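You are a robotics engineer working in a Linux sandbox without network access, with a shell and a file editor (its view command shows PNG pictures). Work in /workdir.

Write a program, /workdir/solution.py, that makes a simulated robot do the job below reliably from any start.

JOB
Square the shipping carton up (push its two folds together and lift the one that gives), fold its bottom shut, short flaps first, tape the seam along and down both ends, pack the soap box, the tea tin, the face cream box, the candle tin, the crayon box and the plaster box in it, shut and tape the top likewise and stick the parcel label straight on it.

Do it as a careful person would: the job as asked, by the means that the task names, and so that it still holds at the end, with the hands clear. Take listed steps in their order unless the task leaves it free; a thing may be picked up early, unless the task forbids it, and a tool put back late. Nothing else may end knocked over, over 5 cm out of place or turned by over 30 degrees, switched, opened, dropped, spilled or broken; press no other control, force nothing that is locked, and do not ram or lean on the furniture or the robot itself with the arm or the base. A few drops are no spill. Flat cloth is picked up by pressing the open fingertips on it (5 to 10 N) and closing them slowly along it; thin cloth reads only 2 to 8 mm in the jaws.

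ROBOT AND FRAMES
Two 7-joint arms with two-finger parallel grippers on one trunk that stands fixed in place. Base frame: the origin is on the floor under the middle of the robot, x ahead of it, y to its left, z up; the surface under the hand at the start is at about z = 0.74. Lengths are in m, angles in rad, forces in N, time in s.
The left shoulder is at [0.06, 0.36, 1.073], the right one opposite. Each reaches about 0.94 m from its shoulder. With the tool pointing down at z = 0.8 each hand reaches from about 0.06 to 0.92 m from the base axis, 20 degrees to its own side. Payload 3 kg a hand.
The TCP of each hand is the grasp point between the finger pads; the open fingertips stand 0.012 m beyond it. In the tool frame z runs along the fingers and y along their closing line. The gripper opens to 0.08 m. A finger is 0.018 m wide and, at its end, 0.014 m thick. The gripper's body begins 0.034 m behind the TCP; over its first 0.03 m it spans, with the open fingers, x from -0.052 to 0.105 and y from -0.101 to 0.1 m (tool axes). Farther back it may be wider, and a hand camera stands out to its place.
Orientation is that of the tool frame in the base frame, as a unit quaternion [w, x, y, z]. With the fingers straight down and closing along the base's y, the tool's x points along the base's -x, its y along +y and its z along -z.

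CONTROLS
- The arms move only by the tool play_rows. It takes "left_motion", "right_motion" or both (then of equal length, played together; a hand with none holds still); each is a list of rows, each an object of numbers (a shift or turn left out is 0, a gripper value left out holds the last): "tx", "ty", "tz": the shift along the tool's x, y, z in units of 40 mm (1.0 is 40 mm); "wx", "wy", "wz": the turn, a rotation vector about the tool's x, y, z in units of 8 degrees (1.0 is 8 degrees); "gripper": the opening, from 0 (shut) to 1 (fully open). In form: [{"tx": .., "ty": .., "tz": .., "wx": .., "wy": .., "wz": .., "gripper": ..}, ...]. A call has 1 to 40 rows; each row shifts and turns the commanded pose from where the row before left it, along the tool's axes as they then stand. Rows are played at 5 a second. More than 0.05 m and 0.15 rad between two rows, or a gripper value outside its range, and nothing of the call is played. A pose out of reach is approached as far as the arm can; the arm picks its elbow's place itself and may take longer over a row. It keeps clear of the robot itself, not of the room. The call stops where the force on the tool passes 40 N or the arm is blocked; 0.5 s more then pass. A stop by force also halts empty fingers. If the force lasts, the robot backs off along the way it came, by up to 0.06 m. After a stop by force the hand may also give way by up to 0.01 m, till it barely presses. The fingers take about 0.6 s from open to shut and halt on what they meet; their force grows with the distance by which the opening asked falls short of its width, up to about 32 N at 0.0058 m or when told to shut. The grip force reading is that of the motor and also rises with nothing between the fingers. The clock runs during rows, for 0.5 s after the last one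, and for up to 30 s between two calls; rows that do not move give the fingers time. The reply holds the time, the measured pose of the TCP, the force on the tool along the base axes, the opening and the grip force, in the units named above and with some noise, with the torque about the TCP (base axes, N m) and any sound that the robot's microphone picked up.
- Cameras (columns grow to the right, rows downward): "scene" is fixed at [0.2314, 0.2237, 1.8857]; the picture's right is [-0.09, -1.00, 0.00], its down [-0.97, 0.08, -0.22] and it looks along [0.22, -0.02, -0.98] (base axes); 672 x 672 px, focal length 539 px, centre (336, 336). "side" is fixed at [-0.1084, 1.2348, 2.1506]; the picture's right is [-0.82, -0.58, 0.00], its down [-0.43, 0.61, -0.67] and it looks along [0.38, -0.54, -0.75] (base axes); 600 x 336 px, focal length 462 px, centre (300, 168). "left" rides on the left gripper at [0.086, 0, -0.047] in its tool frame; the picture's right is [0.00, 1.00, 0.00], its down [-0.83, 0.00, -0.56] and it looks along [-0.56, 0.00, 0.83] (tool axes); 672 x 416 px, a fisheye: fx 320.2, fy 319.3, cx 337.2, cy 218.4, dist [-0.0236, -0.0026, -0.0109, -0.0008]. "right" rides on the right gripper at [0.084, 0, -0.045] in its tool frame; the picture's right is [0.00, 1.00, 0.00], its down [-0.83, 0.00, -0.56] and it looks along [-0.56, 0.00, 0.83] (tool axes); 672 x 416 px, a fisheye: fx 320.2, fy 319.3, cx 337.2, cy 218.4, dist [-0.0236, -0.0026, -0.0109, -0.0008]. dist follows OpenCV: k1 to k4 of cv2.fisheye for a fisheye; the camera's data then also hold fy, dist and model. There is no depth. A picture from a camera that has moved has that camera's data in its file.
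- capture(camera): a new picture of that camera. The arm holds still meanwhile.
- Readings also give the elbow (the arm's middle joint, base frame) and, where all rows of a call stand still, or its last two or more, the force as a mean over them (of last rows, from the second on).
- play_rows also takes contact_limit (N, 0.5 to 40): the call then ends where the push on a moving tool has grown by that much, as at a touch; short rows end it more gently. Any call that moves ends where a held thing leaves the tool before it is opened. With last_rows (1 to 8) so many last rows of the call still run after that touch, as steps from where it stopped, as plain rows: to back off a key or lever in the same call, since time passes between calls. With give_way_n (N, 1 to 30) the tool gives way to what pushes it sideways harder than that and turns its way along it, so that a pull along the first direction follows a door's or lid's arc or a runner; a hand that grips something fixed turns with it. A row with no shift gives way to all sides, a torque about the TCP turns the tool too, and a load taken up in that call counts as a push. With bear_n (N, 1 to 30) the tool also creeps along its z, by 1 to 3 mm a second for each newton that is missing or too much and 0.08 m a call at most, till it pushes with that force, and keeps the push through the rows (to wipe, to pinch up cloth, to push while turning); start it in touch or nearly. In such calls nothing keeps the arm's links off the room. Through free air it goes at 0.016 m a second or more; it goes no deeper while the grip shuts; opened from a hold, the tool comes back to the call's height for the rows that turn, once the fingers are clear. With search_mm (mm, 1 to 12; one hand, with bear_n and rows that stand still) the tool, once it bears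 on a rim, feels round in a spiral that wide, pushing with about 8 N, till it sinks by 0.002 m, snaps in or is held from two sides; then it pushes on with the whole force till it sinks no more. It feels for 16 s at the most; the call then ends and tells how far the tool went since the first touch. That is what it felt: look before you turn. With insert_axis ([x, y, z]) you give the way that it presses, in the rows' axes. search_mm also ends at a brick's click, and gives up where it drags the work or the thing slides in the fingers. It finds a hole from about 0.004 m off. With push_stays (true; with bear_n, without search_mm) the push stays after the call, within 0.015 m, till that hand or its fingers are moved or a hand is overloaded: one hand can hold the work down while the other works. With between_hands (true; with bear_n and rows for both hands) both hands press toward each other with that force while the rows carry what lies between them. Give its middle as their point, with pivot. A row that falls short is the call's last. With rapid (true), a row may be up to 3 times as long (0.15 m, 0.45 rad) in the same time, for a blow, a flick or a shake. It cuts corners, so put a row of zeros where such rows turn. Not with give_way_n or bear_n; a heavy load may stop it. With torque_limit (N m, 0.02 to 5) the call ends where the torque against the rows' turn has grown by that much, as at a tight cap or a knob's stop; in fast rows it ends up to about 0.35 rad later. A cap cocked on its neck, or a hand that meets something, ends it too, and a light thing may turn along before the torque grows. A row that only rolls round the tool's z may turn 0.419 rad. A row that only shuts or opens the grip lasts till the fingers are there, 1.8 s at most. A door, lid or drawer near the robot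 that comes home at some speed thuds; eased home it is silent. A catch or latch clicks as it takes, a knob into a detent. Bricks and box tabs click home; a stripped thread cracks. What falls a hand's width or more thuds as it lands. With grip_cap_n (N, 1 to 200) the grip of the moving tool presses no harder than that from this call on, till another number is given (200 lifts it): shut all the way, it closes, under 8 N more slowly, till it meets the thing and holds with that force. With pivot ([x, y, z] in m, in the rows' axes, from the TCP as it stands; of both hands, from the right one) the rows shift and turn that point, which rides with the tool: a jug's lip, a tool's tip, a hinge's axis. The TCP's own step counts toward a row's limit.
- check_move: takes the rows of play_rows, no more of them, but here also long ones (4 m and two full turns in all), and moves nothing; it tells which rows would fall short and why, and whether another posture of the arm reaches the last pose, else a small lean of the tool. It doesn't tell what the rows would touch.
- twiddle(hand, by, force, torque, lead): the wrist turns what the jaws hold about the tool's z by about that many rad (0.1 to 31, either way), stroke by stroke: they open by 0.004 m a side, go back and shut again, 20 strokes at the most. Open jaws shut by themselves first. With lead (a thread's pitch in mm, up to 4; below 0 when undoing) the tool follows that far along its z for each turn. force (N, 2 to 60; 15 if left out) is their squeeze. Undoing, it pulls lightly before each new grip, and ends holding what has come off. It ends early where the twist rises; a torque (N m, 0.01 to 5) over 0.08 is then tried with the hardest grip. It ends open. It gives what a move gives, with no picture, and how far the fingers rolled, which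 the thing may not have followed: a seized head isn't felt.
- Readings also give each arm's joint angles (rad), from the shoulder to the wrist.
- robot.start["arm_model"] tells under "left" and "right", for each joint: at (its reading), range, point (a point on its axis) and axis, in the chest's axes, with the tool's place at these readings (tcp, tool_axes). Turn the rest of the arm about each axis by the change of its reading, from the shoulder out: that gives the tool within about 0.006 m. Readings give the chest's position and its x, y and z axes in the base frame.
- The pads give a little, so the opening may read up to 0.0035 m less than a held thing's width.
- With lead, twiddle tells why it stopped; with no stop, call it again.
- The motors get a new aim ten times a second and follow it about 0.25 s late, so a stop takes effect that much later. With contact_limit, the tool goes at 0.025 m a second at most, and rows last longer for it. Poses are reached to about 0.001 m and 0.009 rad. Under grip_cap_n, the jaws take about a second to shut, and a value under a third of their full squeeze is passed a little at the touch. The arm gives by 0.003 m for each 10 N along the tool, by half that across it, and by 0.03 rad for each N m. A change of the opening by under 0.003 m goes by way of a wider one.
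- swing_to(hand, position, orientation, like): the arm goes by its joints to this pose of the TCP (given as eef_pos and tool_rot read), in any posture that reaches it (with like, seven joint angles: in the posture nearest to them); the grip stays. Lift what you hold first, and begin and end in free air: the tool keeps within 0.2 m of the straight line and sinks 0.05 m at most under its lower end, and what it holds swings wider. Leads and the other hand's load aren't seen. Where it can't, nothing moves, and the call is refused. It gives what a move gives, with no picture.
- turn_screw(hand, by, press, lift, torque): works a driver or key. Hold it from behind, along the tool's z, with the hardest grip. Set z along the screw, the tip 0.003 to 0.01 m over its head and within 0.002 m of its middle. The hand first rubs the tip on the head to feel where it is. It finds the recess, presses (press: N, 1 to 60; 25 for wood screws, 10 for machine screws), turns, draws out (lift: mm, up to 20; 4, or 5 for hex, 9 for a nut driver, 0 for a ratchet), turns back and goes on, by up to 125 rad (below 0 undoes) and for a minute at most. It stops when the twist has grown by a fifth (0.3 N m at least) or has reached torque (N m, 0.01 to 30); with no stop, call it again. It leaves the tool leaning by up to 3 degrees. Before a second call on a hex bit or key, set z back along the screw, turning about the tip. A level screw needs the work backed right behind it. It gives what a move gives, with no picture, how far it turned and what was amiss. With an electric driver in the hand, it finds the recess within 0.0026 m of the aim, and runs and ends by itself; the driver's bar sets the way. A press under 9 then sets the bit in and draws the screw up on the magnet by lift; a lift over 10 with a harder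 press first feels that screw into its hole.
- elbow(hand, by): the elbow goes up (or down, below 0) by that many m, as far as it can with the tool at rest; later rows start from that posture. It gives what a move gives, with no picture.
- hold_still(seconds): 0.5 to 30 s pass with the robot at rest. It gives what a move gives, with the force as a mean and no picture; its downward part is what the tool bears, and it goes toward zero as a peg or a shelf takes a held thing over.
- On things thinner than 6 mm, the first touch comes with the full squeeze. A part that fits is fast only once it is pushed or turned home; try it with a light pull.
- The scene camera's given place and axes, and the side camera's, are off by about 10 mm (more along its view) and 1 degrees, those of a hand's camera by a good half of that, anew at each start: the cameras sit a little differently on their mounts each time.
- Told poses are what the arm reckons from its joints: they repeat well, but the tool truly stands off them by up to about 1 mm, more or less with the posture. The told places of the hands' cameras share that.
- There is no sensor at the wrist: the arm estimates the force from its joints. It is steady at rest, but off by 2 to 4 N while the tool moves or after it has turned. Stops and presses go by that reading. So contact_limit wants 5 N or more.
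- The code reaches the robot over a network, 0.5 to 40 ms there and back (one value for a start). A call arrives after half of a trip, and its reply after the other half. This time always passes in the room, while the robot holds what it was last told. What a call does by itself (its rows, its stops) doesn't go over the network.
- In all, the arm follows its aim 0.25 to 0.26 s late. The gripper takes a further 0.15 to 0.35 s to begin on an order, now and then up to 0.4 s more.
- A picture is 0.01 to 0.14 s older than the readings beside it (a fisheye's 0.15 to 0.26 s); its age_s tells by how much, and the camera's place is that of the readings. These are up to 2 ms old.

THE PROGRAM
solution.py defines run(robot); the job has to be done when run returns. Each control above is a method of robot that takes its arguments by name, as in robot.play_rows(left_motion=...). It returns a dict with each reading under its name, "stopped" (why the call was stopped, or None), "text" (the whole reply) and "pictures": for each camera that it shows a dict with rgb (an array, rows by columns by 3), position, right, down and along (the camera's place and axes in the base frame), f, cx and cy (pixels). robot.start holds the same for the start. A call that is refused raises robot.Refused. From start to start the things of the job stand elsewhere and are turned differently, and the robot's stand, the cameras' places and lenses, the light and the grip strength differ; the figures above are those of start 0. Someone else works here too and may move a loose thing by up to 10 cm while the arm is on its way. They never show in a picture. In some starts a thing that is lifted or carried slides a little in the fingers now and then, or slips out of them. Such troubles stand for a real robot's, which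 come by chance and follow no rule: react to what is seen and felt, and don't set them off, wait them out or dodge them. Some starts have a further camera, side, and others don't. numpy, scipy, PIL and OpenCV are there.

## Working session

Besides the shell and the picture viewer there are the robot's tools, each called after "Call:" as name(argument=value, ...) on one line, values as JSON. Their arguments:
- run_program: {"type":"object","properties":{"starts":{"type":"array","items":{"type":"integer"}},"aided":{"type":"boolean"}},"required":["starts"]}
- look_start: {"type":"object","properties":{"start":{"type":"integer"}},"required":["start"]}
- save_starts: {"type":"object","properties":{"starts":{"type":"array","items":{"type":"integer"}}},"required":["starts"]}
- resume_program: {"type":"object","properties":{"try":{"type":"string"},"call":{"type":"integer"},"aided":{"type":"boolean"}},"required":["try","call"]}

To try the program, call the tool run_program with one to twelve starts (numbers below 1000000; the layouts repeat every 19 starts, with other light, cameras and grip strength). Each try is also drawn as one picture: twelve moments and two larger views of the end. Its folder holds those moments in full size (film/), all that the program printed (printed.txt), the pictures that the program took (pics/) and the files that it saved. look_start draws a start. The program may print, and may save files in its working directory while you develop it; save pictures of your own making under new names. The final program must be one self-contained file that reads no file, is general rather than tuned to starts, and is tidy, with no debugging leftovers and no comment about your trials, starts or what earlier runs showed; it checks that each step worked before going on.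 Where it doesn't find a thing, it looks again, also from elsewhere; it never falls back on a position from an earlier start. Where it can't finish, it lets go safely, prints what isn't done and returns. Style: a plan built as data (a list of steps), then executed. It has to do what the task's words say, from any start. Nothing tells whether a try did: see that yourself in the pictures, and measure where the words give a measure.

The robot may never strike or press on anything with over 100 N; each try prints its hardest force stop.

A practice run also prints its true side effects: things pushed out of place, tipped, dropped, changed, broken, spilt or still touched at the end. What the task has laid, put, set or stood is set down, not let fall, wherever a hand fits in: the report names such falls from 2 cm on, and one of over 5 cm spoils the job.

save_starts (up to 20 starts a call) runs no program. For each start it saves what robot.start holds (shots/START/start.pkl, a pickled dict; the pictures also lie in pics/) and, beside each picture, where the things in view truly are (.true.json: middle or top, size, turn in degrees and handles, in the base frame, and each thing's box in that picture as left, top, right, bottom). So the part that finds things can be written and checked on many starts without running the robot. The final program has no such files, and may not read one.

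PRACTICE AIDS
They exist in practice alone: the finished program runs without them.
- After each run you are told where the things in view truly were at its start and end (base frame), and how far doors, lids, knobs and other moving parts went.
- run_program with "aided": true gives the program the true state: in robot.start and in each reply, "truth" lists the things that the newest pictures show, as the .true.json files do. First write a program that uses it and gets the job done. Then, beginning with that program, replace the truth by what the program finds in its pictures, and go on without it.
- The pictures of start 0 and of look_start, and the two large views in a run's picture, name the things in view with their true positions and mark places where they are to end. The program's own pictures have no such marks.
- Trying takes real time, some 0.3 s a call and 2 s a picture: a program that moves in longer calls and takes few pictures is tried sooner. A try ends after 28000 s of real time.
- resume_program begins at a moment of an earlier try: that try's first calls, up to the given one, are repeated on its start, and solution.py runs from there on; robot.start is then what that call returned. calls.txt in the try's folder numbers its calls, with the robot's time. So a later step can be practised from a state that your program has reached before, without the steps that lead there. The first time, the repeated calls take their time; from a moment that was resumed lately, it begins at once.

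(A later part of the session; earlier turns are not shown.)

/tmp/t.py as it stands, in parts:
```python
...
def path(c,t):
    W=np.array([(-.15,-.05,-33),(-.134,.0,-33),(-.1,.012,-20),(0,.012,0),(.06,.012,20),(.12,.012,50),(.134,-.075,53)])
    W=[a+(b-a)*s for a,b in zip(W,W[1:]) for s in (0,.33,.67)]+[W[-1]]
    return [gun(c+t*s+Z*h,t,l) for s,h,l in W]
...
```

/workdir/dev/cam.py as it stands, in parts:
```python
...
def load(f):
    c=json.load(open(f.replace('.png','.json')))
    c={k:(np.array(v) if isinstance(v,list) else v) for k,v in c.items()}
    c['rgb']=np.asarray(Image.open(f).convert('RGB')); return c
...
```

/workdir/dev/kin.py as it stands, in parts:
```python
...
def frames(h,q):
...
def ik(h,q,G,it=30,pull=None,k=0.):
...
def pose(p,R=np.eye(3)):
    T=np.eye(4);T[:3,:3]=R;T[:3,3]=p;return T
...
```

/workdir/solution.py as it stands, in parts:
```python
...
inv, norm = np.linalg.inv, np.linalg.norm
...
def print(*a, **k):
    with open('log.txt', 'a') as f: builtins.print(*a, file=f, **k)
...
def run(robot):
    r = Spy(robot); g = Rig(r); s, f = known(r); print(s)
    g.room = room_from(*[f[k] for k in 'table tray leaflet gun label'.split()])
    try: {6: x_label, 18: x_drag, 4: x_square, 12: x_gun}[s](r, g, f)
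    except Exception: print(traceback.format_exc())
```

Call:
run_program(starts=[4,6,12,18], aided=true)

```text
start 4: the program ran to its end; ended at 0 s after 0 calls; force stops 0; side effects: none; picture: runs/026_start4/film.png
truly, at the start (base frame, m): shipping carton middle [0.602, 0.167, 0.742], turned -97.0 degrees; soap box middle [0.665, 0.49, 0.758], turned 11.0 degrees; shipping carton inside top [0.558, 0.173, 0.828], turned -97.0 degrees; tea tin middle [0.764, 0.504, 0.765], turned 28.0 degrees; face cream box middle [0.863, 0.518, 0.765], turned 4.0 degrees; candle tin middle [0.677, 0.405, 0.761], turned -27.0 degrees; crayon box middle [0.776, 0.419, 0.754], turned 6.0 degrees; plaster box middle [0.875, 0.433, 0.757], turned 12.0 degrees; parcel label middle [0.722, -0.429, 0.815], turned -79.0 degrees; shipping carton back wall middle [0.582, -0.001, 0.752], turned to 178.0 degrees (shut 90.0, open 0.0); shipping carton back bottom flap middle [0.488, 0.01, 0.752], turned to 0.0 degrees (shut 90.0, open 0.0); shipping carton right bottom flap middle [0.488, -0.025, 0.745], turned to -0.0 degrees (shut 90.0, open 0.0); shipping carton back top flap middle [0.675, -0.012, 0.752], turned to 0.0 degrees (shut 90.0, open 0.0); shipping carton front bottom flap middle [0.509, 0.179, 0.742], turned to 0.0 degrees (shut 90.0, open 0.0); shipping carton left wall middle [0.606, 0.202, 0.749], turned to 2.0 degrees (shut 90.0, open 0.0); shipping carton front top flap middle [0.695, 0.156, 0.742], turned to 0.0 degrees (shut 90.0, open 0.0)
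truly, at the end (base frame, m): shipping carton middle [0.602, 0.167, 0.742], turned -97.0 degrees; soap box middle [0.665, 0.49, 0.758], turned 11.0 degrees; shipping carton inside top [0.558, 0.173, 0.828], turned -97.0 degrees; tea tin middle [0.764, 0.504, 0.765], turned 28.0 degrees; face cream box middle [0.863, 0.518, 0.765], turned 4.0 degrees; candle tin middle [0.677, 0.405, 0.761], turned -27.0 degrees; crayon box middle [0.776, 0.419, 0.754], turned 6.0 degrees; plaster box middle [0.875, 0.433, 0.757], turned 12.0 degrees; parcel label middle [0.722, -0.429, 0.815], turned -79.0 degrees; shipping carton back wall middle [0.582, -0.001, 0.752], turned to 178.0 degrees (shut 90.0, open 0.0); shipping carton back bottom flap middle [0.488, 0.01, 0.752], turned to 0.0 degrees (shut 90.0, open 0.0); shipping carton right bottom flap middle [0.488, -0.025, 0.745], turned to -0.0 degrees (shut 90.0, open 0.0); shipping carton back top flap middle [0.675, -0.012, 0.752], turned to 0.0 degrees (shut 90.0, open 0.0); shipping carton front bottom flap middle [0.509, 0.179, 0.742], turned to 0.0 degrees (shut 90.0, open 0.0); shipping carton left wall middle [0.606, 0.202, 0.749], turned to 2.0 degrees (shut 90.0, open 0.0); shipping carton front top flap middle [0.695, 0.156, 0.742], turned to 0.0 degrees (shut 90.0, open 0.0)
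truly, parts that move: shipping carton back wall turns from 90 (shut) to 0 (open) degrees: 178 at the start, 178 to 178 on the way, 178 at the end; shipping carton back bottom flap turns from 90 (shut) to 0 (open) degrees: 0 at the start, 0 to 0 on the way, 0 at the end; shipping carton right bottom flap turns from 90 (shut) to 0 (open) degrees: -0 at the start, -0 to -0 on the way, -0 at the end; shipping carton back top flap turns from 90 (shut) to 0 (open) degrees: 0 at the start, 0 to 0 on the way, 0 at the end; shipping carton front bottom flap turns from 90 (shut) to 0 (open) degrees: 0 at the start, 0 to 0 on the way, 0 at the end; shipping carton left wall turns from 90 (shut) to 0 (open) degrees: 2 at the start, 2 to 2 on the way, 2 at the end; shipping carton front top flap turns from 90 (shut) to 0 (open) degrees: 0 at the start, 0 to 0 on the way, 0 at the end

start 6: the program ran to its end; ended at 0 s after 0 calls; force stops 0; side effects: none; picture: runs/026_start6/film.png
truly, at the start (base frame, m): shipping carton middle [0.483, 0.16, 0.742], turned -90.0 degrees; soap box middle [0.446, 0.473, 0.758], turned 41.0 degrees; shipping carton inside top [0.438, 0.16, 0.828], turned -90.0 degrees; tea tin middle [0.525, 0.534, 0.765], turned 58.0 degrees; face cream box middle [0.604, 0.595, 0.765], turned 34.0 degrees; candle tin middle [0.498, 0.405, 0.761], turned 3.0 degrees; crayon box middle [0.577, 0.466, 0.754], turned 36.0 degrees; plaster box middle [0.656, 0.527, 0.757], turned 42.0 degrees; parcel label middle [0.532, -0.38, 0.815], turned -90.0 degrees; shipping carton back wall middle [0.483, -0.01, 0.752], turned to 178.0 degrees (shut 90.0, open 0.0); picking tray middle [0.551, 0.5, 0.747], turned 38.0 degrees; shipping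 carton back bottom flap middle [0.389, -0.01, 0.752], turned to 0.0 degrees (shut 90.0, open 0.0); shipping carton back top flap middle [0.577, -0.01, 0.752], turned to 0.0 degrees (shut 90.0, open 0.0); shipping carton left wall middle [0.483, 0.195, 0.749], turned to 2.0 degrees (shut 90.0, open 0.0); shipping carton front bottom flap middle [0.389, 0.16, 0.742], turned to 0.0 degrees (shut 90.0, open 0.0); shipping carton front top flap middle [0.577, 0.16, 0.742], turned to 0.0 degrees (shut 90.0, open 0.0)
truly, at the end (base frame, m): shipping carton middle [0.483, 0.16, 0.742], turned -90.0 degrees; soap box middle [0.446, 0.473, 0.758], turned 41.0 degrees; shipping carton inside top [0.438, 0.16, 0.828], turned -90.0 degrees; tea tin middle [0.525, 0.534, 0.765], turned 58.0 degrees; face cream box middle [0.604, 0.595, 0.765], turned 34.0 degrees; candle tin middle [0.498, 0.405, 0.761], turned 3.0 degrees; crayon box middle [0.577, 0.466, 0.754], turned 36.0 degrees; plaster box middle [0.656, 0.527, 0.757], turned 42.0 degrees; parcel label middle [0.532, -0.38, 0.815], turned -90.0 degrees; shipping carton back wall middle [0.483, -0.01, 0.752], turned to 178.0 degrees (shut 90.0, open 0.0); picking tray middle [0.551, 0.5, 0.747], turned 38.0 degrees; shipping carton back bottom flap middle [0.389, -0.01, 0.752], turned to 0.0 degrees (shut 90.0, open 0.0); shipping carton back top flap middle [0.577, -0.01, 0.752], turned to 0.0 degrees (shut 90.0, open 0.0); shipping carton left wall middle [0.483, 0.195, 0.749], turned to 2.0 degrees (shut 90.0, open 0.0); shipping carton front bottom flap middle [0.389, 0.16, 0.742], turned to 0.0 degrees (shut 90.0, open 0.0); shipping carton front top flap middle [0.577, 0.16, 0.742], turned to 0.0 degrees (shut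 90.0, open 0.0)
truly, parts that move: shipping carton back wall turns from 90 (shut) to 0 (open) degrees: 178 at the start, 178 to 178 on the way, 178 at the end; shipping carton back bottom flap turns from 90 (shut) to 0 (open) degrees: 0 at the start, 0 to 0 on the way, 0 at the end; shipping carton back top flap turns from 90 (shut) to 0 (open) degrees: 0 at the start, 0 to 0 on the way, 0 at the end; shipping carton left wall turns from 90 (shut) to 0 (open) degrees: 2 at the start, 2 to 2 on the way, 2 at the end; shipping carton front bottom flap turns from 90 (shut) to 0 (open) degrees: 0 at the start, 0 to 0 on the way, 0 at the end; shipping carton front top flap turns from 90 (shut) to 0 (open) degrees: 0 at the start, 0 to 0 on the way, 0 at the end

start 12: the program ran to its end; ended at 0 s after 0 calls; force stops 0; side effects: none; picture: runs/026_start12/film.png
truly, at the start (base frame, m): shipping carton middle [0.573, 0.151, 0.742], turned -93.0 degrees; soap box middle [0.839, 0.378, 0.758], turned 170.0 degrees; shipping carton inside top [0.529, 0.153, 0.828], turned -93.0 degrees; tea tin middle [0.741, 0.399, 0.765], turned -173.0 degrees; face cream box middle [0.643, 0.421, 0.765], turned 163.0 degrees; candle tin middle [0.857, 0.461, 0.761], turned 132.0 degrees; crayon box middle [0.76, 0.483, 0.754], turned 165.0 degrees; plaster box middle [0.662, 0.505, 0.757], turned 171.0 degrees; parcel label middle [0.641, -0.369, 0.815], turned -101.0 degrees; shipping carton back bottom flap middle [0.47, -0.013, 0.752], turned to 0.0 degrees (shut 90.0, open 0.0); shipping carton back wall middle [0.563, -0.019, 0.752], turned to 178.0 degrees (shut 90.0, open 0.0); shipping carton left bottom flap middle [0.485, 0.191, 0.749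], turned to 0.0 degrees (shut 90.0, open 0.0); shipping carton left wall middle [0.575, 0.186, 0.749], turned to 2.0 degrees (shut 90.0, open 0.0); shipping carton back top flap middle [0.657, -0.024, 0.752], turned to 0.0 degrees (shut 90.0, open 0.0); shipping carton front bottom flap middle [0.48, 0.156, 0.742], turned to 0.0 degrees (shut 90.0, open 0.0); blue tape gun middle [0.586, -0.202, 0.769], turned -9.0 degrees
truly, at the end (base frame, m): shipping carton middle [0.573, 0.151, 0.742], turned -93.0 degrees; soap box middle [0.839, 0.378, 0.758], turned 170.0 degrees; shipping carton inside top [0.529, 0.153, 0.828], turned -93.0 degrees; tea tin middle [0.741, 0.399, 0.765], turned -173.0 degrees; face cream box middle [0.643, 0.421, 0.765], turned 163.0 degrees; candle tin middle [0.857, 0.461, 0.761], turned 132.0 degrees; crayon box middle [0.76, 0.483, 0.754], turned 165.0 degrees; plaster box middle [0.662, 0.505, 0.757], turned 171.0 degrees; parcel label middle [0.641, -0.369, 0.815], turned -101.0 degrees; shipping carton back bottom flap middle [0.47, -0.013, 0.752], turned to 0.0 degrees (shut 90.0, open 0.0); shipping carton back wall middle [0.563, -0.019, 0.752], turned to 178.0 degrees (shut 90.0, open 0.0); shipping carton left bottom flap middle [0.485, 0.191, 0.749], turned to 0.0 degrees (shut 90.0, open 0.0); shipping carton left wall middle [0.575, 0.186, 0.749], turned to 2.0 degrees (shut 90.0, open 0.0); shipping carton back top flap middle [0.657, -0.024, 0.752], turned to 0.0 degrees (shut 90.0, open 0.0); shipping carton front bottom flap middle [0.48, 0.156, 0.742], turned to 0.0 degrees (shut 90.0, open 0.0); blue tape gun middle [0.586, -0.202, 0.769], turned -9.0 degrees
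truly, parts that move: shipping carton back bottom flap turns from 90 (shut) to 0 (open) degrees: 0 at the start, 0 to 0 on the way, 0 at the end; shipping carton back wall turns from 90 (shut) to 0 (open) degrees: 178 at the start, 178 to 178 on the way, 178 at the end; shipping carton left bottom flap turns from 90 (shut) to 0 (open) degrees: 0 at the start, 0 to 0 on the way, 0 at the end; shipping carton left wall turns from 90 (shut) to 0 (open) degrees: 2 at the start, 2 to 2 on the way, 2 at the end; shipping carton back top flap turns from 90 (shut) to 0 (open) degrees: 0 at the start, 0 to 0 on the way, 0 at the end; shipping carton front bottom flap turns from 90 (shut) to 0 (open) degrees: 0 at the start, 0 to 0 on the way, 0 at the end

start 18: the program ran to its end; ended at 0 s after 0 calls; force stops 0; side effects: none; picture: runs/026_start18/film.png
truly, at the start (base frame, m): shipping carton middle [0.377, 0.271, 0.742], turned -3.0 degrees; soap box middle [0.645, 0.472, 0.758], turned 168.0 degrees; shipping carton inside top [0.374, 0.226, 0.828], turned -3.0 degrees; tea tin middle [0.549, 0.498, 0.765], turned -175.0 degrees; face cream box middle [0.452, 0.524, 0.765], turned 161.0 degrees; candle tin middle [0.668, 0.555, 0.761], turned 130.0 degrees; crayon box middle [0.571, 0.581, 0.754], turned 163.0 degrees; plaster box middle [0.474, 0.607, 0.757], turned 169.0 degrees; parcel label middle [0.474, -0.378, 0.815], turned -85.0 degrees; shipping carton front bottom flap middle [0.371, 0.177, 0.742], turned to 0.0 degrees (shut 90.0, open 0.0); shipping carton left bottom flap middle [0.336, 0.183, 0.749], turned to 0.0 degrees (shut 90.0, open 0.0); shipping carton back bottom flap middle [0.541, 0.167, 0.752], turned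 to 0.0 degrees (shut 90.0, open 0.0); blue tape gun middle [0.443, -0.157, 0.769], turned 3.0 degrees; shipping carton left wall middle [0.342, 0.273, 0.749], turned to 2.0 degrees (shut 90.0, open 0.0); shipping carton back wall middle [0.546, 0.261, 0.752], turned to 178.0 degrees (shut 90.0, open 0.0); shipping carton left top flap middle [0.347, 0.363, 0.749], turned to 0.0 degrees (shut 90.0, open 0.0)
truly, at the end (base frame, m): shipping carton middle [0.377, 0.271, 0.742], turned -3.0 degrees; soap box middle [0.645, 0.472, 0.758], turned 168.0 degrees; shipping carton inside top [0.374, 0.226, 0.828], turned -3.0 degrees; tea tin middle [0.549, 0.498, 0.765], turned -175.0 degrees; face cream box middle [0.452, 0.524, 0.765], turned 161.0 degrees; candle tin middle [0.668, 0.555, 0.761], turned 130.0 degrees; crayon box middle [0.571, 0.581, 0.754], turned 163.0 degrees; plaster box middle [0.474, 0.607, 0.757], turned 169.0 degrees; parcel label middle [0.474, -0.378, 0.815], turned -85.0 degrees; shipping carton front bottom flap middle [0.371, 0.177, 0.742], turned to 0.0 degrees (shut 90.0, open 0.0); shipping carton left bottom flap middle [0.336, 0.183, 0.749], turned to 0.0 degrees (shut 90.0, open 0.0); shipping carton back bottom flap middle [0.541, 0.167, 0.752], turned to 0.0 degrees (shut 90.0, open 0.0); blue tape gun middle [0.443, -0.157, 0.769], turned 3.0 degrees; shipping carton left wall middle [0.342, 0.273, 0.749], turned to 2.0 degrees (shut 90.0, open 0.0); shipping carton back wall middle [0.546, 0.261, 0.752], turned to 178.0 degrees (shut 90.0, open 0.0); shipping carton left top flap middle [0.347, 0.363, 0.749], turned to 0.0 degrees (shut 90.0, open 0.0)
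truly, parts that move: shipping carton front bottom flap turns from 90 (shut) to 0 (open) degrees: 0 at the start, 0 to 0 on the way, 0 at the end; shipping carton left bottom flap turns from 90 (shut) to 0 (open) degrees: 0 at the start, 0 to 0 on the way, 0 at the end; shipping carton back bottom flap turns from 90 (shut) to 0 (open) degrees: 0 at the start, 0 to 0 on the way, 0 at the end; shipping carton left wall turns from 90 (shut) to 0 (open) degrees: 2 at the start, 2 to 2 on the way, 2 at the end; shipping carton back wall turns from 90 (shut) to 0 (open) degrees: 178 at the start, 178 to 178 on the way, 178 at the end; shipping carton left top flap turns from 90 (shut) to 0 (open) degrees: 0 at the start, 0 to 0 on the way, 0 at the end
```

```bash
cd /workdir && tail -5 runs/026_start4/log.txt; cat > dev/fake.py <<'EOF'
"""kinematic stand-in for the robot"""
import sys; sys.path.insert(0, '/workdir/dev')
import kin, numpy as np, pickle
from scipy.spatial.transform import Rotation as Rot
class Fake:
    class Refused(Exception): pass
    def __init__(s, n, watch=None):
        s.start = pickle.load(open(f'/workdir/shots/{n}/start.pkl', 'rb')); s.t = 0; s.watch = watch; s.swings = 0; s.calls = 0
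        s.start['truth'] = list(pickle.load(open('/workdir/dev/layouts.pkl', 'rb'))[n].values())
        s.q = {h: np.array(s.start[h + '_joint angles']) for h in ('left', 'right')}; s.op = {h: .08 for h in s.q}; s.aim = {}
        for h in s.q:
            w, x, y, z = s.start[h + '_tool_rot']; s.aim[h] = kin.pose(s.start[h + '_eef_pos'], Rot.from_quat([x, y, z, w]).as_matrix())
            s.q[h] = kin.ik(h, s.q[h], s.aim[h])[0]
    def reply(s):
        r = dict(t=s.t, stopped=None, text='heard: rip, snap'); s.calls += 1
        for h, q in s.q.items():
            T = kin.frames(h, q)[7]; x, y, z, w = Rot.from_matrix(T[:3, :3]).as_quat()
            r.update({h + '_eef_pos': T[:3, 3].tolist(), h + '_tool_rot': [w, x, y, z], h + '_force': [0, 0, 0], h + '_torque': [0, 0, 0], h + '_opening': s.op[h], h + '_joint angles': q.tolist()})
        return r
    def play_rows(s, left_motion=None, right_motion=None, **kw):
        M = {h: m for h, m in (('left', left_motion), ('right', right_motion)) if m is not None}
        assert len({len(m) for m in M.values()}) == 1 and all(1 <= len(m) <= 40 for m in M.values())
        for k in range(len(list(M.values())[0])):
            e = {}
            for h, m in M.items():
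                v = np.array([m[k].get(n, 0) for n in 'tx ty tz wx wy wz'.split()]); p, w = v[:3] * .04, np.radians(v[3:] * 8)
                assert kw.get('rapid') or np.linalg.norm(p) <= .05 and np.linalg.norm(w) <= .15, (p, w)
                s.aim[h] = s.aim[h] @ kin.pose(p, Rot.from_rotvec(w).as_matrix())
                if 'gripper' in m[k]: assert 0 <= m[k]['gripper'] <= 1; s.op[h] = m[k]['gripper'] * .08
                s.q[h], e[h] = kin.ik(h, s.q[h], s.aim[h])
            s.t += .2
            if s.watch: s.watch(s, e)
        s.t += .55
        return s.reply()
    def hold_still(s, seconds): s.t += seconds; return s.reply()
    def capture(s, camera): return dict(pictures={camera: s.start['pictures'].get(camera)})
    def swing_to(s, hand, position, orientation, like=None):
        w, x, y, z = orientation; s.aim[hand] = kin.pose(position, Rot.from_quat([x, y, z, w]).as_matrix())
        q = kin.ik(hand, like, s.aim[hand])[0]; s.swings += 1
        for s.q[hand] in np.linspace(s.q[hand], q, 15):
            if s.watch: s.watch(s, {hand: 0})
        s.t += 4
        return s.reply()
EOF
cat > /tmp/f1.py <<'EOF'
import sys,os; sys.path.insert(0,'/workdir/dev'); from fake import Fake
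os.chdir('/tmp'); open('log.txt','w')
exec(open('/workdir/solution.py').read())
for s in map(int,sys.argv[1:]):
    t=time.time(); run(Fake(s)); print('cpu',time.time()-t)
EOF
python3 /tmp/f1.py 4; tail /tmp/log.txt
```

```text
  File "solution.py", line 486, in routes
    yield [a, *middle, b, goal][a[2, 3] < start[2, 3] + 1e-6:len(middle) + 3 - (b[2, 3] < goal[2, 3] + 1e-6)]
          ~~~~~~~~~~~~~~~~~~~~~^^^^^^^^^^^^^^^^^^^^^^^^^^^^^^^^^^^^^^^^^^^^^^^^^^^^^^^^^^^^^^^^^^^^^^^^^^^^^^
TypeError: slice indices must be integers or None or have an __index__ method

(0.6020,0.1670,0.7400,-97.0) (0.6008,0.1683,0.7400,-96.9)
Traceback (most recent call last):
  File "<string>", line 1058, in run
  File "<string>", line 1025, in x_square
  File "<string>", line 389, in reach
  File "<string>", line 440, in way
  File "<string>", line 486, in routes
TypeError: slice indices must be integers or None or have an __index__ method

cpu 0.013613462448120117
```

```bash
cd /workdir && python3 - <<'EOF'
s=open('src/b_arm.py').read()
a=s.index("                yield [a, *middle, b, goal][a[2")
s=s[:a]+"""                route = [start, a, *middle, b, goal]
                yield [to for at, to in zip(route, route[1:]) if not np.allclose(at, to)] or [goal]
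"""
open('src/b_arm.py','w').write(s)
EOF
./build dev/wrap.py dev/known.py dev/x1.py; python3 /tmp/f1.py 4 6 12 18; grep -v '^  #.*\(play\|hold\)' /tmp/log.txt | grep -v name | cut -c1-150
```

```text
1060 solution.py
4
(0.6020,0.1670,0.7400,-97.0) (0.6008,0.1683,0.7400,-96.9)
[[ 1. -0.  0.  0.]
 [-0.  1.  0.  0.]
 [ 0.  0.  1.  0.]
 [ 0.  0.  0.  1.]]
cpu 0.0878753662109375
6
  #2 swin t=4.8 R(0.467,-0.381,0.896) F(0,0,0) o40 | bw=178 lw=2 rw=2 C[0.483, 0.16, 0.742] -90/0 heard: rip, snap 
  #34 swin t=28.1 R(0.393,-0.056,0.902) F(0,0,0) o0 | bw=178 lw=2 rw=2 C[0.483, 0.16, 0.742] -90/0 heard: rip, snap 
cpu 0.6428380012512207
12
 [ 0.0933  0.0155  0.    ]]
 [ 0.0933  0.0155  0.    ]]
 [ 0.0933  0.0155 -0.1   ]]
  #18 swin t=20.3 R(0.772,-0.126,1.195) F(0,0,0) o0 | bw=178 lw=2 rw=2 C[0.573, 0.151, 0.742] -93/0 heard: rip, snap 
 [0.3104 0.0799 0.1952]]
 [0.4995 0.1704 0.1951]]
 [ 0.0933  0.0155 -0.06  ]]
cpu 0.7340106964111328
18
(0.3770,0.2710,0.7400,-3.6) (0.3737,0.2684,0.7400,-3.1)
  #3 swin t=6.5 L(0.462,0.266,0.825) F(0,0,0) o80 | bw=178 lw=2 C[0.377, 0.271, 0.742] -3/0 heard: rip, snap 
(0.3770,0.2710,0.7400,-3.6) (0.4500,0.2000,0.7400,-75.0)
(0.3770,0.2710,0.7400,-3.6) (0.3737,0.2684,0.7400,-3.1)
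Traceback (most recent call last):
  File "<string>", line 1059, in run
  File "<string>", line 1020, in x_drag
  File "<string>", line 1026, in x_square
  File "<string>", line 389, in reach
  File "<string>", line 471, in way
Trouble: the right arm finds no clear way

cpu 0.7120082378387451
```

Call:
run_program(starts=[4,6,12,18], aided=true)

```text
start 4: the program ran to its end; ended at 13 s after 10 calls; force stops 1, the hardest at 44 N; side effects: none; picture: runs/027_start4/film.png
truly, at the start (base frame, m): shipping carton middle [0.602, 0.167, 0.742], turned -97.0 degrees; soap box middle [0.665, 0.49, 0.758], turned 11.0 degrees; shipping carton inside top [0.558, 0.173, 0.828], turned -97.0 degrees; tea tin middle [0.764, 0.504, 0.765], turned 28.0 degrees; face cream box middle [0.863, 0.518, 0.765], turned 4.0 degrees; candle tin middle [0.677, 0.405, 0.761], turned -27.0 degrees; crayon box middle [0.776, 0.419, 0.754], turned 6.0 degrees; plaster box middle [0.875, 0.433, 0.757], turned 12.0 degrees; parcel label middle [0.722, -0.429, 0.815], turned -79.0 degrees; shipping carton back wall middle [0.582, -0.001, 0.752], turned to 178.0 degrees (shut 90.0, open 0.0); shipping carton back bottom flap middle [0.488, 0.01, 0.752], turned to 0.0 degrees (shut 90.0, open 0.0); shipping carton right bottom flap middle [0.488, -0.025, 0.745], turned to -0.0 degrees (shut 90.0, open 0.0); shipping carton back top flap middle [0.675, -0.012, 0.752], turned to 0.0 degrees (shut 90.0, open 0.0); shipping carton front bottom flap middle [0.509, 0.179, 0.742], turned to 0.0 degrees (shut 90.0, open 0.0); shipping carton left wall middle [0.606, 0.202, 0.749], turned to 2.0 degrees (shut 90.0, open 0.0); shipping carton front top flap middle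 [0.695, 0.156, 0.742], turned to 0.0 degrees (shut 90.0, open 0.0)
truly, at the end (base frame, m): shipping carton middle [0.605, 0.181, 0.742], turned -96.0 degrees; soap box middle [0.665, 0.49, 0.758], turned 11.0 degrees; shipping carton inside top [0.561, 0.185, 0.829], turned -96.0 degrees; tea tin middle [0.764, 0.504, 0.765], turned 28.0 degrees; face cream box middle [0.863, 0.518, 0.765], turned 4.0 degrees; candle tin middle [0.677, 0.405, 0.761], turned -27.0 degrees; crayon box middle [0.776, 0.419, 0.754], turned 6.0 degrees; plaster box middle [0.875, 0.433, 0.757], turned 12.0 degrees; parcel label middle [0.722, -0.429, 0.815], turned -79.0 degrees; shipping carton left wall middle [0.609, 0.216, 0.749], turned to 2.0 degrees (shut 90.0, open 0.0); shipping carton left top flap middle [0.698, 0.206, 0.749], turned to 0.2 degrees (shut 90.0, open 0.0); shipping carton left bottom flap middle [0.519, 0.225, 0.749], turned to 0.2 degrees (shut 90.0, open 0.0); shipping carton back wall middle [0.587, 0.012, 0.751], turned to 178.0 degrees (shut 90.0, open 0.0); shipping carton front top flap middle [0.698, 0.171, 0.742], turned to -0.0 degrees (shut 90.0, open 0.0); shipping carton front bottom flap middle [0.512, 0.191, 0.742], turned to -0.0 degrees (shut 90.0, open 0.0); shipping carton back top flap middle [0.68, 0.002, 0.751], turned to 0.4 degrees (shut 90.0, open 0.0)
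truly, parts that move: shipping carton back wall turns from 90 (shut) to 0 (open) degrees: 178 at the start, 178 to 178 on the way, 178 at the end; shipping carton back bottom flap turns from 90 (shut) to 0 (open) degrees: 0 at the start, 0 to 0 on the way, 0 at the end; shipping carton right bottom flap turns from 90 (shut) to 0 (open) degrees: -0 at the start, -0 to -0 on the way, -0 at the end; shipping carton back top flap turns from 90 (shut) to 0 (open) degrees: 0 at the start, 0 to 0.4 on the way, 0.4 at the end; shipping carton front bottom flap turns from 90 (shut) to 0 (open) degrees: 0 at the start, 0 to 0 on the way, -0 at the end; shipping carton left wall turns from 90 (shut) to 0 (open) degrees: 2 at the start, 2 to 2 on the way, 2 at the end; shipping carton front top flap turns from 90 (shut) to 0 (open) degrees: 0 at the start, 0 to 0 on the way, -0 at the end; shipping carton left top flap turns from 90 (shut) to 0 (open) degrees: 0 at the start, 0 to 0.2 on the way, 0.2 at the end

start 6: the program ran to its end; ended at 12 s after 4 calls; force stops 1, the hardest at 46 N; side effects: none; picture: runs/027_start6/film.png
truly, at the start (base frame, m): shipping carton middle [0.483, 0.16, 0.742], turned -90.0 degrees; soap box middle [0.446, 0.473, 0.758], turned 41.0 degrees; shipping carton inside top [0.438, 0.16, 0.828], turned -90.0 degrees; tea tin middle [0.525, 0.534, 0.765], turned 58.0 degrees; face cream box middle [0.604, 0.595, 0.765], turned 34.0 degrees; candle tin middle [0.498, 0.405, 0.761], turned 3.0 degrees; crayon box middle [0.577, 0.466, 0.754], turned 36.0 degrees; plaster box middle [0.656, 0.527, 0.757], turned 42.0 degrees; parcel label middle [0.532, -0.38, 0.815], turned -90.0 degrees; shipping carton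 back wall middle [0.483, -0.01, 0.752], turned to 178.0 degrees (shut 90.0, open 0.0); picking tray middle [0.551, 0.5, 0.747], turned 38.0 degrees; shipping carton back bottom flap middle [0.389, -0.01, 0.752], turned to 0.0 degrees (shut 90.0, open 0.0); shipping carton back top flap middle [0.577, -0.01, 0.752], turned to 0.0 degrees (shut 90.0, open 0.0); shipping carton left wall middle [0.483, 0.195, 0.749], turned to 2.0 degrees (shut 90.0, open 0.0); shipping carton front bottom flap middle [0.389, 0.16, 0.742], turned to 0.0 degrees (shut 90.0, open 0.0); shipping carton front top flap middle [0.577, 0.16, 0.742], turned to 0.0 degrees (shut 90.0, open 0.0)
truly, at the end (base frame, m): shipping carton middle [0.483, 0.16, 0.742], turned -90.0 degrees; soap box middle [0.446, 0.473, 0.758], turned 41.0 degrees; shipping carton inside top [0.438, 0.16, 0.828], turned -90.0 degrees; tea tin middle [0.525, 0.534, 0.765], turned 58.0 degrees; face cream box middle [0.604, 0.595, 0.765], turned 34.0 degrees; candle tin middle [0.498, 0.405, 0.761], turned 3.0 degrees; crayon box middle [0.577, 0.466, 0.754], turned 36.0 degrees; plaster box middle [0.656, 0.527, 0.757], turned 42.0 degrees; parcel label middle [0.532, -0.38, 0.815], turned -90.0 degrees; label feeder middle [0.558, -0.38, 0.777], turned -90.0 degrees; blue tape gun middle [0.498, -0.225, 0.769], turned 0.0 degrees; shipping carton back wall middle [0.483, -0.01, 0.752], turned to 178.0 degrees (shut 90.0, open 0.0); shipping carton back bottom flap middle [0.389, -0.01, 0.752], turned to 0.0 degrees (shut 90.0, open 0.0); shipping carton back top flap middle [0.577, -0.01, 0.752], turned to 0.0 degrees (shut 90.0, open 0.0)
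truly, parts that move: shipping carton back wall turns from 90 (shut) to 0 (open) degrees: 178 at the start, 178 to 178 on the way, 178 at the end; shipping carton back bottom flap turns from 90 (shut) to 0 (open) degrees: 0 at the start, 0 to 0 on the way, 0 at the end; shipping carton back top flap turns from 90 (shut) to 0 (open) degrees: 0 at the start, 0 to 0 on the way, 0 at the end; shipping carton left wall turns from 90 (shut) to 0 (open) degrees: 2 at the start, 2 to 2 on the way, 2 at the end; shipping carton front bottom flap turns from 90 (shut) to 0 (open) degrees: 0 at the start, 0 to 0 on the way, 0 at the end; shipping carton front top flap turns from 90 (shut) to 0 (open) degrees: 0 at the start, 0 to 0 on the way, 0 at the end; shipping carton left bottom flap turns from 90 (shut) to 0 (open) degrees: 0 at the start, 0 to 0 on the way, 0 at the end

start 12: the program ran to its end; ended at 20 s after 18 calls; force stops 0; side effects: tape gun is still touched; picture: runs/027_start12/film.png
truly, at the start (base frame, m): shipping carton middle [0.573, 0.151, 0.742], turned -93.0 degrees; soap box middle [0.839, 0.378, 0.758], turned 170.0 degrees; shipping carton inside top [0.529, 0.153, 0.828], turned -93.0 degrees; tea tin middle [0.741, 0.399, 0.765], turned -173.0 degrees; face cream box middle [0.643, 0.421, 0.765], turned 163.0 degrees; candle tin middle [0.857, 0.461, 0.761], turned 132.0 degrees; crayon box middle [0.76, 0.483, 0.754], turned 165.0 degrees; plaster box middle [0.662, 0.505, 0.757], turned 171.0 degrees; parcel label middle [0.641, -0.369, 0.815], turned -101.0 degrees; shipping carton back bottom flap middle [0.47, -0.013, 0.752], turned to 0.0 degrees (shut 90.0, open 0.0); shipping carton back wall middle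 [0.563, -0.019, 0.752], turned to 178.0 degrees (shut 90.0, open 0.0); shipping carton left bottom flap middle [0.485, 0.191, 0.749], turned to 0.0 degrees (shut 90.0, open 0.0); shipping carton left wall middle [0.575, 0.186, 0.749], turned to 2.0 degrees (shut 90.0, open 0.0); shipping carton back top flap middle [0.657, -0.024, 0.752], turned to 0.0 degrees (shut 90.0, open 0.0); shipping carton front bottom flap middle [0.48, 0.156, 0.742], turned to 0.0 degrees (shut 90.0, open 0.0); blue tape gun middle [0.586, -0.202, 0.769], turned -9.0 degrees
truly, at the end (base frame, m): soap box middle [0.839, 0.378, 0.758], turned 170.0 degrees; shipping carton inside top [0.529, 0.153, 0.828], turned -93.0 degrees; tea tin middle [0.741, 0.399, 0.765], turned -173.0 degrees; face cream box middle [0.643, 0.421, 0.765], turned 163.0 degrees; candle tin middle [0.857, 0.461, 0.761], turned 132.0 degrees; crayon box middle [0.76, 0.483, 0.754], turned 165.0 degrees; plaster box middle [0.662, 0.505, 0.757], turned 171.0 degrees; parcel label middle [0.641, -0.369, 0.815], turned -101.0 degrees; blue tape gun middle [0.586, -0.2, 1.029], turned -9.0 degrees; shipping carton left top flap middle [0.665, 0.181, 0.749], turned to 0.0 degrees (shut 90.0, open 0.0); label feeder middle [0.666, -0.373, 0.777], turned -101.0 degrees; shipping carton front top flap middle [0.667, 0.145, 0.742], turned to 0.0 degrees (shut 90.0, open 0.0); shipping carton back wall middle [0.563, -0.019, 0.752], turned to 178.0 degrees (shut 90.0, open 0.0); shipping carton left wall middle [0.575, 0.186, 0.749], turned to 2.0 degrees (shut 90.0, open 0.0); shipping carton back bottom flap middle [0.47, -0.013, 0.752], turned to 0.0 degrees (shut 90.0, open 0.0); shipping carton back top flap middle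 [0.657, -0.024, 0.752], turned to 0.0 degrees (shut 90.0, open 0.0)
truly, parts that move: shipping carton back bottom flap turns from 90 (shut) to 0 (open) degrees: 0 at the start, 0 to 0 on the way, 0 at the end; shipping carton back wall turns from 90 (shut) to 0 (open) degrees: 178 at the start, 178 to 178 on the way, 178 at the end; shipping carton left bottom flap turns from 90 (shut) to 0 (open) degrees: 0 at the start, 0 to 0 on the way, 0 at the end; shipping carton left wall turns from 90 (shut) to 0 (open) degrees: 2 at the start, 2 to 2 on the way, 2 at the end; shipping carton back top flap turns from 90 (shut) to 0 (open) degrees: 0 at the start, 0 to 0 on the way, 0 at the end; shipping carton front bottom flap turns from 90 (shut) to 0 (open) degrees: 0 at the start, 0 to 0 on the way, 0 at the end; shipping carton front top flap turns from 90 (shut) to 0 (open) degrees: 0 at the start, 0 to 0 on the way, 0 at the end; shipping carton right wall turns from 90 (shut) to 0 (open) degrees: 2 at the start, 2 to 2 on the way, 2 at the end

start 18: the program ran to its end; ended at 23 s after 17 calls; force stops 1, the hardest at 46 N; side effects: none; picture: runs/027_start18/film.png
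truly, at the start (base frame, m): shipping carton middle [0.377, 0.271, 0.742], turned -3.0 degrees; soap box middle [0.645, 0.472, 0.758], turned 168.0 degrees; shipping carton inside top [0.374, 0.226, 0.828], turned -3.0 degrees; tea tin middle [0.549, 0.498, 0.765], turned -175.0 degrees; face cream box middle [0.452, 0.524, 0.765], turned 161.0 degrees; candle tin middle [0.668, 0.555, 0.761], turned 130.0 degrees; crayon box middle [0.571, 0.581, 0.754], turned 163.0 degrees; plaster box middle [0.474, 0.607, 0.757], turned 169.0 degrees; parcel label middle [0.474, -0.378, 0.815], turned -85.0 degrees; shipping carton front bottom flap middle [0.371, 0.177, 0.742], turned to 0.0 degrees (shut 90.0, open 0.0); shipping carton left bottom flap middle [0.336, 0.183, 0.749], turned to 0.0 degrees (shut 90.0, open 0.0); shipping carton back bottom flap middle [0.541, 0.167, 0.752], turned to 0.0 degrees (shut 90.0, open 0.0); blue tape gun middle [0.443, -0.157, 0.769], turned 3.0 degrees; shipping carton left wall middle [0.342, 0.273, 0.749], turned to 2.0 degrees (shut 90.0, open 0.0); shipping carton back wall middle [0.546, 0.261, 0.752], turned to 178.0 degrees (shut 90.0, open 0.0); shipping carton left top flap middle [0.347, 0.363, 0.749], turned to 0.0 degrees (shut 90.0, open 0.0)
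truly, at the end (base frame, m): shipping carton middle [0.445, 0.208, 0.742], turned -69.0 degrees; soap box middle [0.645, 0.472, 0.758], turned 168.0 degrees; shipping carton inside top [0.404, 0.192, 0.829], turned -69.0 degrees; tea tin middle [0.549, 0.498, 0.765], turned -175.0 degrees; face cream box middle [0.452, 0.524, 0.765], turned 161.0 degrees; candle tin middle [0.668, 0.555, 0.761], turned 130.0 degrees; crayon box middle [0.571, 0.581, 0.754], turned 163.0 degrees; plaster box middle [0.474, 0.607, 0.757], turned 169.0 degrees; parcel label middle [0.474, -0.378, 0.815], turned -85.0 degrees; shipping carton left wall middle [0.432, 0.241, 0.749], turned to 2.0 degrees (shut 90.0, open 0.0); shipping carton left bottom flap middle [0.349, 0.208, 0.749], turned to 0.3 degrees (shut 90.0, open 0.0); shipping carton left top flap middle [0.516, 0.273, 0.748], turned to 0.3 degrees (shut 90.0, open 0.0); shipping carton back wall middle [0.507, 0.05, 0.752], turned to 178.0 degrees (shut 90.0, open 0.0); shipping carton front bottom flap middle [0.358, 0.174, 0.742], turned to 0.1 degrees (shut 90.0, open 0.0); shipping carton front top flap middle [0.532, 0.242, 0.742], turned to 0.0 degrees (shut 90.0, open 0.0); shipping carton back top flap middle [0.594, 0.084, 0.751], turned to 0.5 degrees (shut 90.0, open 0.0)
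truly, parts that move: shipping carton front bottom flap turns from 90 (shut) to 0 (open) degrees: 0 at the start, 0 to 0.1 on the way, 0.1 at the end; shipping carton left bottom flap turns from 90 (shut) to 0 (open) degrees: 0 at the start, 0 to 0.3 on the way, 0.3 at the end; shipping carton back bottom flap turns from 90 (shut) to 0 (open) degrees: 0 at the start, 0 to 0 on the way, -0 at the end; shipping carton left wall turns from 90 (shut) to 0 (open) degrees: 2 at the start, 2 to 2 on the way, 2 at the end; shipping carton back wall turns from 90 (shut) to 0 (open) degrees: 178 at the start, 178 to 178 on the way, 178 at the end; shipping carton left top flap turns from 90 (shut) to 0 (open) degrees: 0 at the start, 0 to 0.3 on the way, 0.3 at the end; shipping carton back top flap turns from 90 (shut) to 0 (open) degrees: 0 at the start, 0 to 0.5 on the way, 0.5 at the end; shipping carton front top flap turns from 90 (shut) to 0 (open) degrees: 0 at the start, 0 to 0.1 on the way, 0 at the end
```

```bash
cd /workdir; cut -c1-190 runs/027_start4/log.txt; cut -c1-190 runs/027_start18/log.txt | head -24
```

```text
4
(0.6020,0.1670,0.7400,-97.0) (0.6008,0.1683,0.7400,-96.9)
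  #1 play13 t=4.0 L(0.620,0.306,0.814) F(-1,5,-1) o30 R(0.570,-0.093,0.822) F(2,-1,-0) o80 | bw=178 lw=2 C[0.602, 0.167, 0.742] -97/0 
  #2 hold t=5.0 L(0.620,0.307,0.814) F(-1,4,-1) o30 R(0.570,-0.093,0.822) F(1,-1,-0) o80 | bw=178 lw=2 C[0.602, 0.167, 0.742] -97/0 
  #5 play3 t=6.1 L(0.620,0.306,0.754) F(-1,4,-0) o30 R(0.570,-0.093,0.763) F(3,0,1) o80 | bw=178 lw=2 C[0.602, 0.167, 0.742] -97/0 
  #6 play3 t=7.2 L(0.618,0.296,0.753) F(0,8,-0) o30 R(0.572,-0.083,0.761) F(0,-6,-0) o80 | bw=178 lw=2 C[0.602, 0.168, 0.742] -97/0 
  #7 play4 t=8.5 R(0.572,-0.080,0.777) F(-0,-11,-1) o80 | bw=178 lw=2 C[0.603, 0.17, 0.747] -97/2 
  #8 play6 t=10.2 R(0.574,-0.075,0.812) F(1,-12,-1) o80 | bw=178 lw=2 C[0.603, 0.173, 0.757] -97/7 
  #9 play4 t=11.6 R(0.579,-0.056,0.866) F(-2,-32,6) o80 | bw=178 lw=2 C[0.605, 0.183, 0.772] -96/15 
  #10 play3 t=12.6 R(0.581,-0.049,0.879) F(3,-2,0) o80 | bw=178 lw=2 C[0.605, 0.181, 0.742] -96/0 STOP stopped in row 3 (right hand): the force on the tool passed its limit at 44 N (the read
Traceback (most recent call last):
  File "solution.py", line 1059, in run
    try: {6: x_label, 18: x_drag, 4: x_square, 12: x_gun}[s](r, g, f)
         ~~~~~~~~~~~~~~~~~~~~~~~~~~~~~~~~~~~~~~~~~~~~~~~~~~~^^^^^^^^^
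  File "solution.py", line 1032, in x_square
    g.go(right=arc(prev, a)[1:], speed=.04 if a < 21 else .08); prev = a
    ~~~~^^^^^^^^^^^^^^^^^^^^^^^^^^^^^^^^^^^^^^^^^^^^^^^^^^^^^^
  File "solution.py", line 380, in go
    return self.play({hand: path[1:] for hand, path in poses.items()}, jaws, **options)
           ~~~~~~~~~^^^^^^^^^^^^^^^^^^^^^^^^^^^^^^^^^^^^^^^^^^^^^^^^^^^^^^^^^^^^^^^^^^^
  File "solution.py", line 367, in play
    raise Trouble(self.reply["stopped"] or "an arm fell short of its aim")
<run_path>.Trouble: stopped in row 3 (right hand): the force on the tool passed its limit at 44 N (the readings are from after the stop); the commanded pose is now the measured one

18
(0.3770,0.2710,0.7400,-3.6) (0.3737,0.2684,0.7400,-3.1)
  #1 play6 t=1.9 R(0.399,-0.200,1.050) F(-1,3,-0) o80 |  C[0.377, 0.271, 0.742] -3/0 
  #2 play1 t=2.6 L(0.192,0.759,1.030) F(1,-0,0) o80 |  C[0.377, 0.271, 0.742] -3/0 
  #3 swin t=6.2 L(0.462,0.265,0.824) F(-2,-2,-2) o80 | bw=178 lw=2 C[0.377, 0.271, 0.742] -3/0 
  #4 play2 t=7.1 L(0.462,0.266,0.770) F(-1,0,-0) o80 | bw=178 lw=2 C[0.377, 0.271, 0.742] -3/0 
  #5 play3 t=8.2 L(0.462,0.266,0.765) F(-8,2,25) o80 | bw=178 lw=2 C[0.377, 0.271, 0.742] -3/0 
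  #6 play15 t=11.7 L(0.475,0.120,0.765) F(1,9,23) o79 | bw=178 lw=2 C[0.448, 0.202, 0.742] -69/0 
  #7 play2 t=12.6 L(0.472,0.118,0.816) F(-0,1,0) o80 | bw=178 lw=2 C[0.446, 0.202, 0.742] -69/0 
(0.4460,0.2020,0.7400,-69.2) (0.4500,0.2000,0.7400,-75.0)
(0.4460,0.2020,0.7400,-69.2) (0.3737,0.2684,0.7400,-3.1)
  #8 play7 t=14.6 L(0.396,0.333,0.814) F(-1,1,2) o30 R(0.538,-0.043,0.824) F(2,0,-0) o80 | bw=178 lw=2 C[0.446, 0.202, 0.742] -69/0 
  #9 hold t=15.6 L(0.396,0.333,0.814) F(-1,1,2) o30 R(0.538,-0.043,0.823) F(2,1,-2) o80 | bw=178 lw=2 C[0.446, 0.202, 0.742] -69/0 
  #12 play3 t=16.8 L(0.397,0.333,0.754) F(-1,1,1) o30 R(0.539,-0.043,0.763) F(2,0,0) o80 | bw=178 lw=2 C[0.446, 0.202, 0.742] -69/0 
  #13 play3 t=17.9 L(0.400,0.323,0.753) F(-3,8,1) o30 R(0.536,-0.035,0.763) F(3,-7,-1) o80 | bw=178 lw=2 C[0.447, 0.201, 0.742] -69/0 
  #14 play4 t=19.2 R(0.535,-0.032,0.779) F(5,-12,-2) o80 | bw=178 lw=2 C[0.446, 0.203, 0.747] -69/2 
  #15 play6 t=20.9 R(0.535,-0.028,0.813) F(9,-14,-0) o80 | bw=178 lw=2 C[0.446, 0.204, 0.757] -69/7 
  #16 play4 t=22.2 R(0.531,-0.011,0.869) F(13,-34,7) o80 | bw=178 lw=2 C[0.443, 0.212, 0.773] -69/15 
  #17 play3 t=23.1 R(0.530,-0.009,0.873) F(1,0,-0) o80 | bw=178 lw=2 C[0.445, 0.208, 0.742] -69/0 STOP stopped in row 2 (right hand): the force on the tool passed its limit at 46 N (the read
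Traceback (most recent call last):
  File "solution.py", line 1059, in run
    try: {6: x_label, 18: x_drag, 4: x_square, 12: x_gun}[s](r, g, f)
         ~~~~~~~~~~~~~~~~~~~~~~~~~~~~~~~~~~~~~~~~~~~~~~~~~~~^^^^^^^^^
  File "solution.py", line 1020, in x_drag
```

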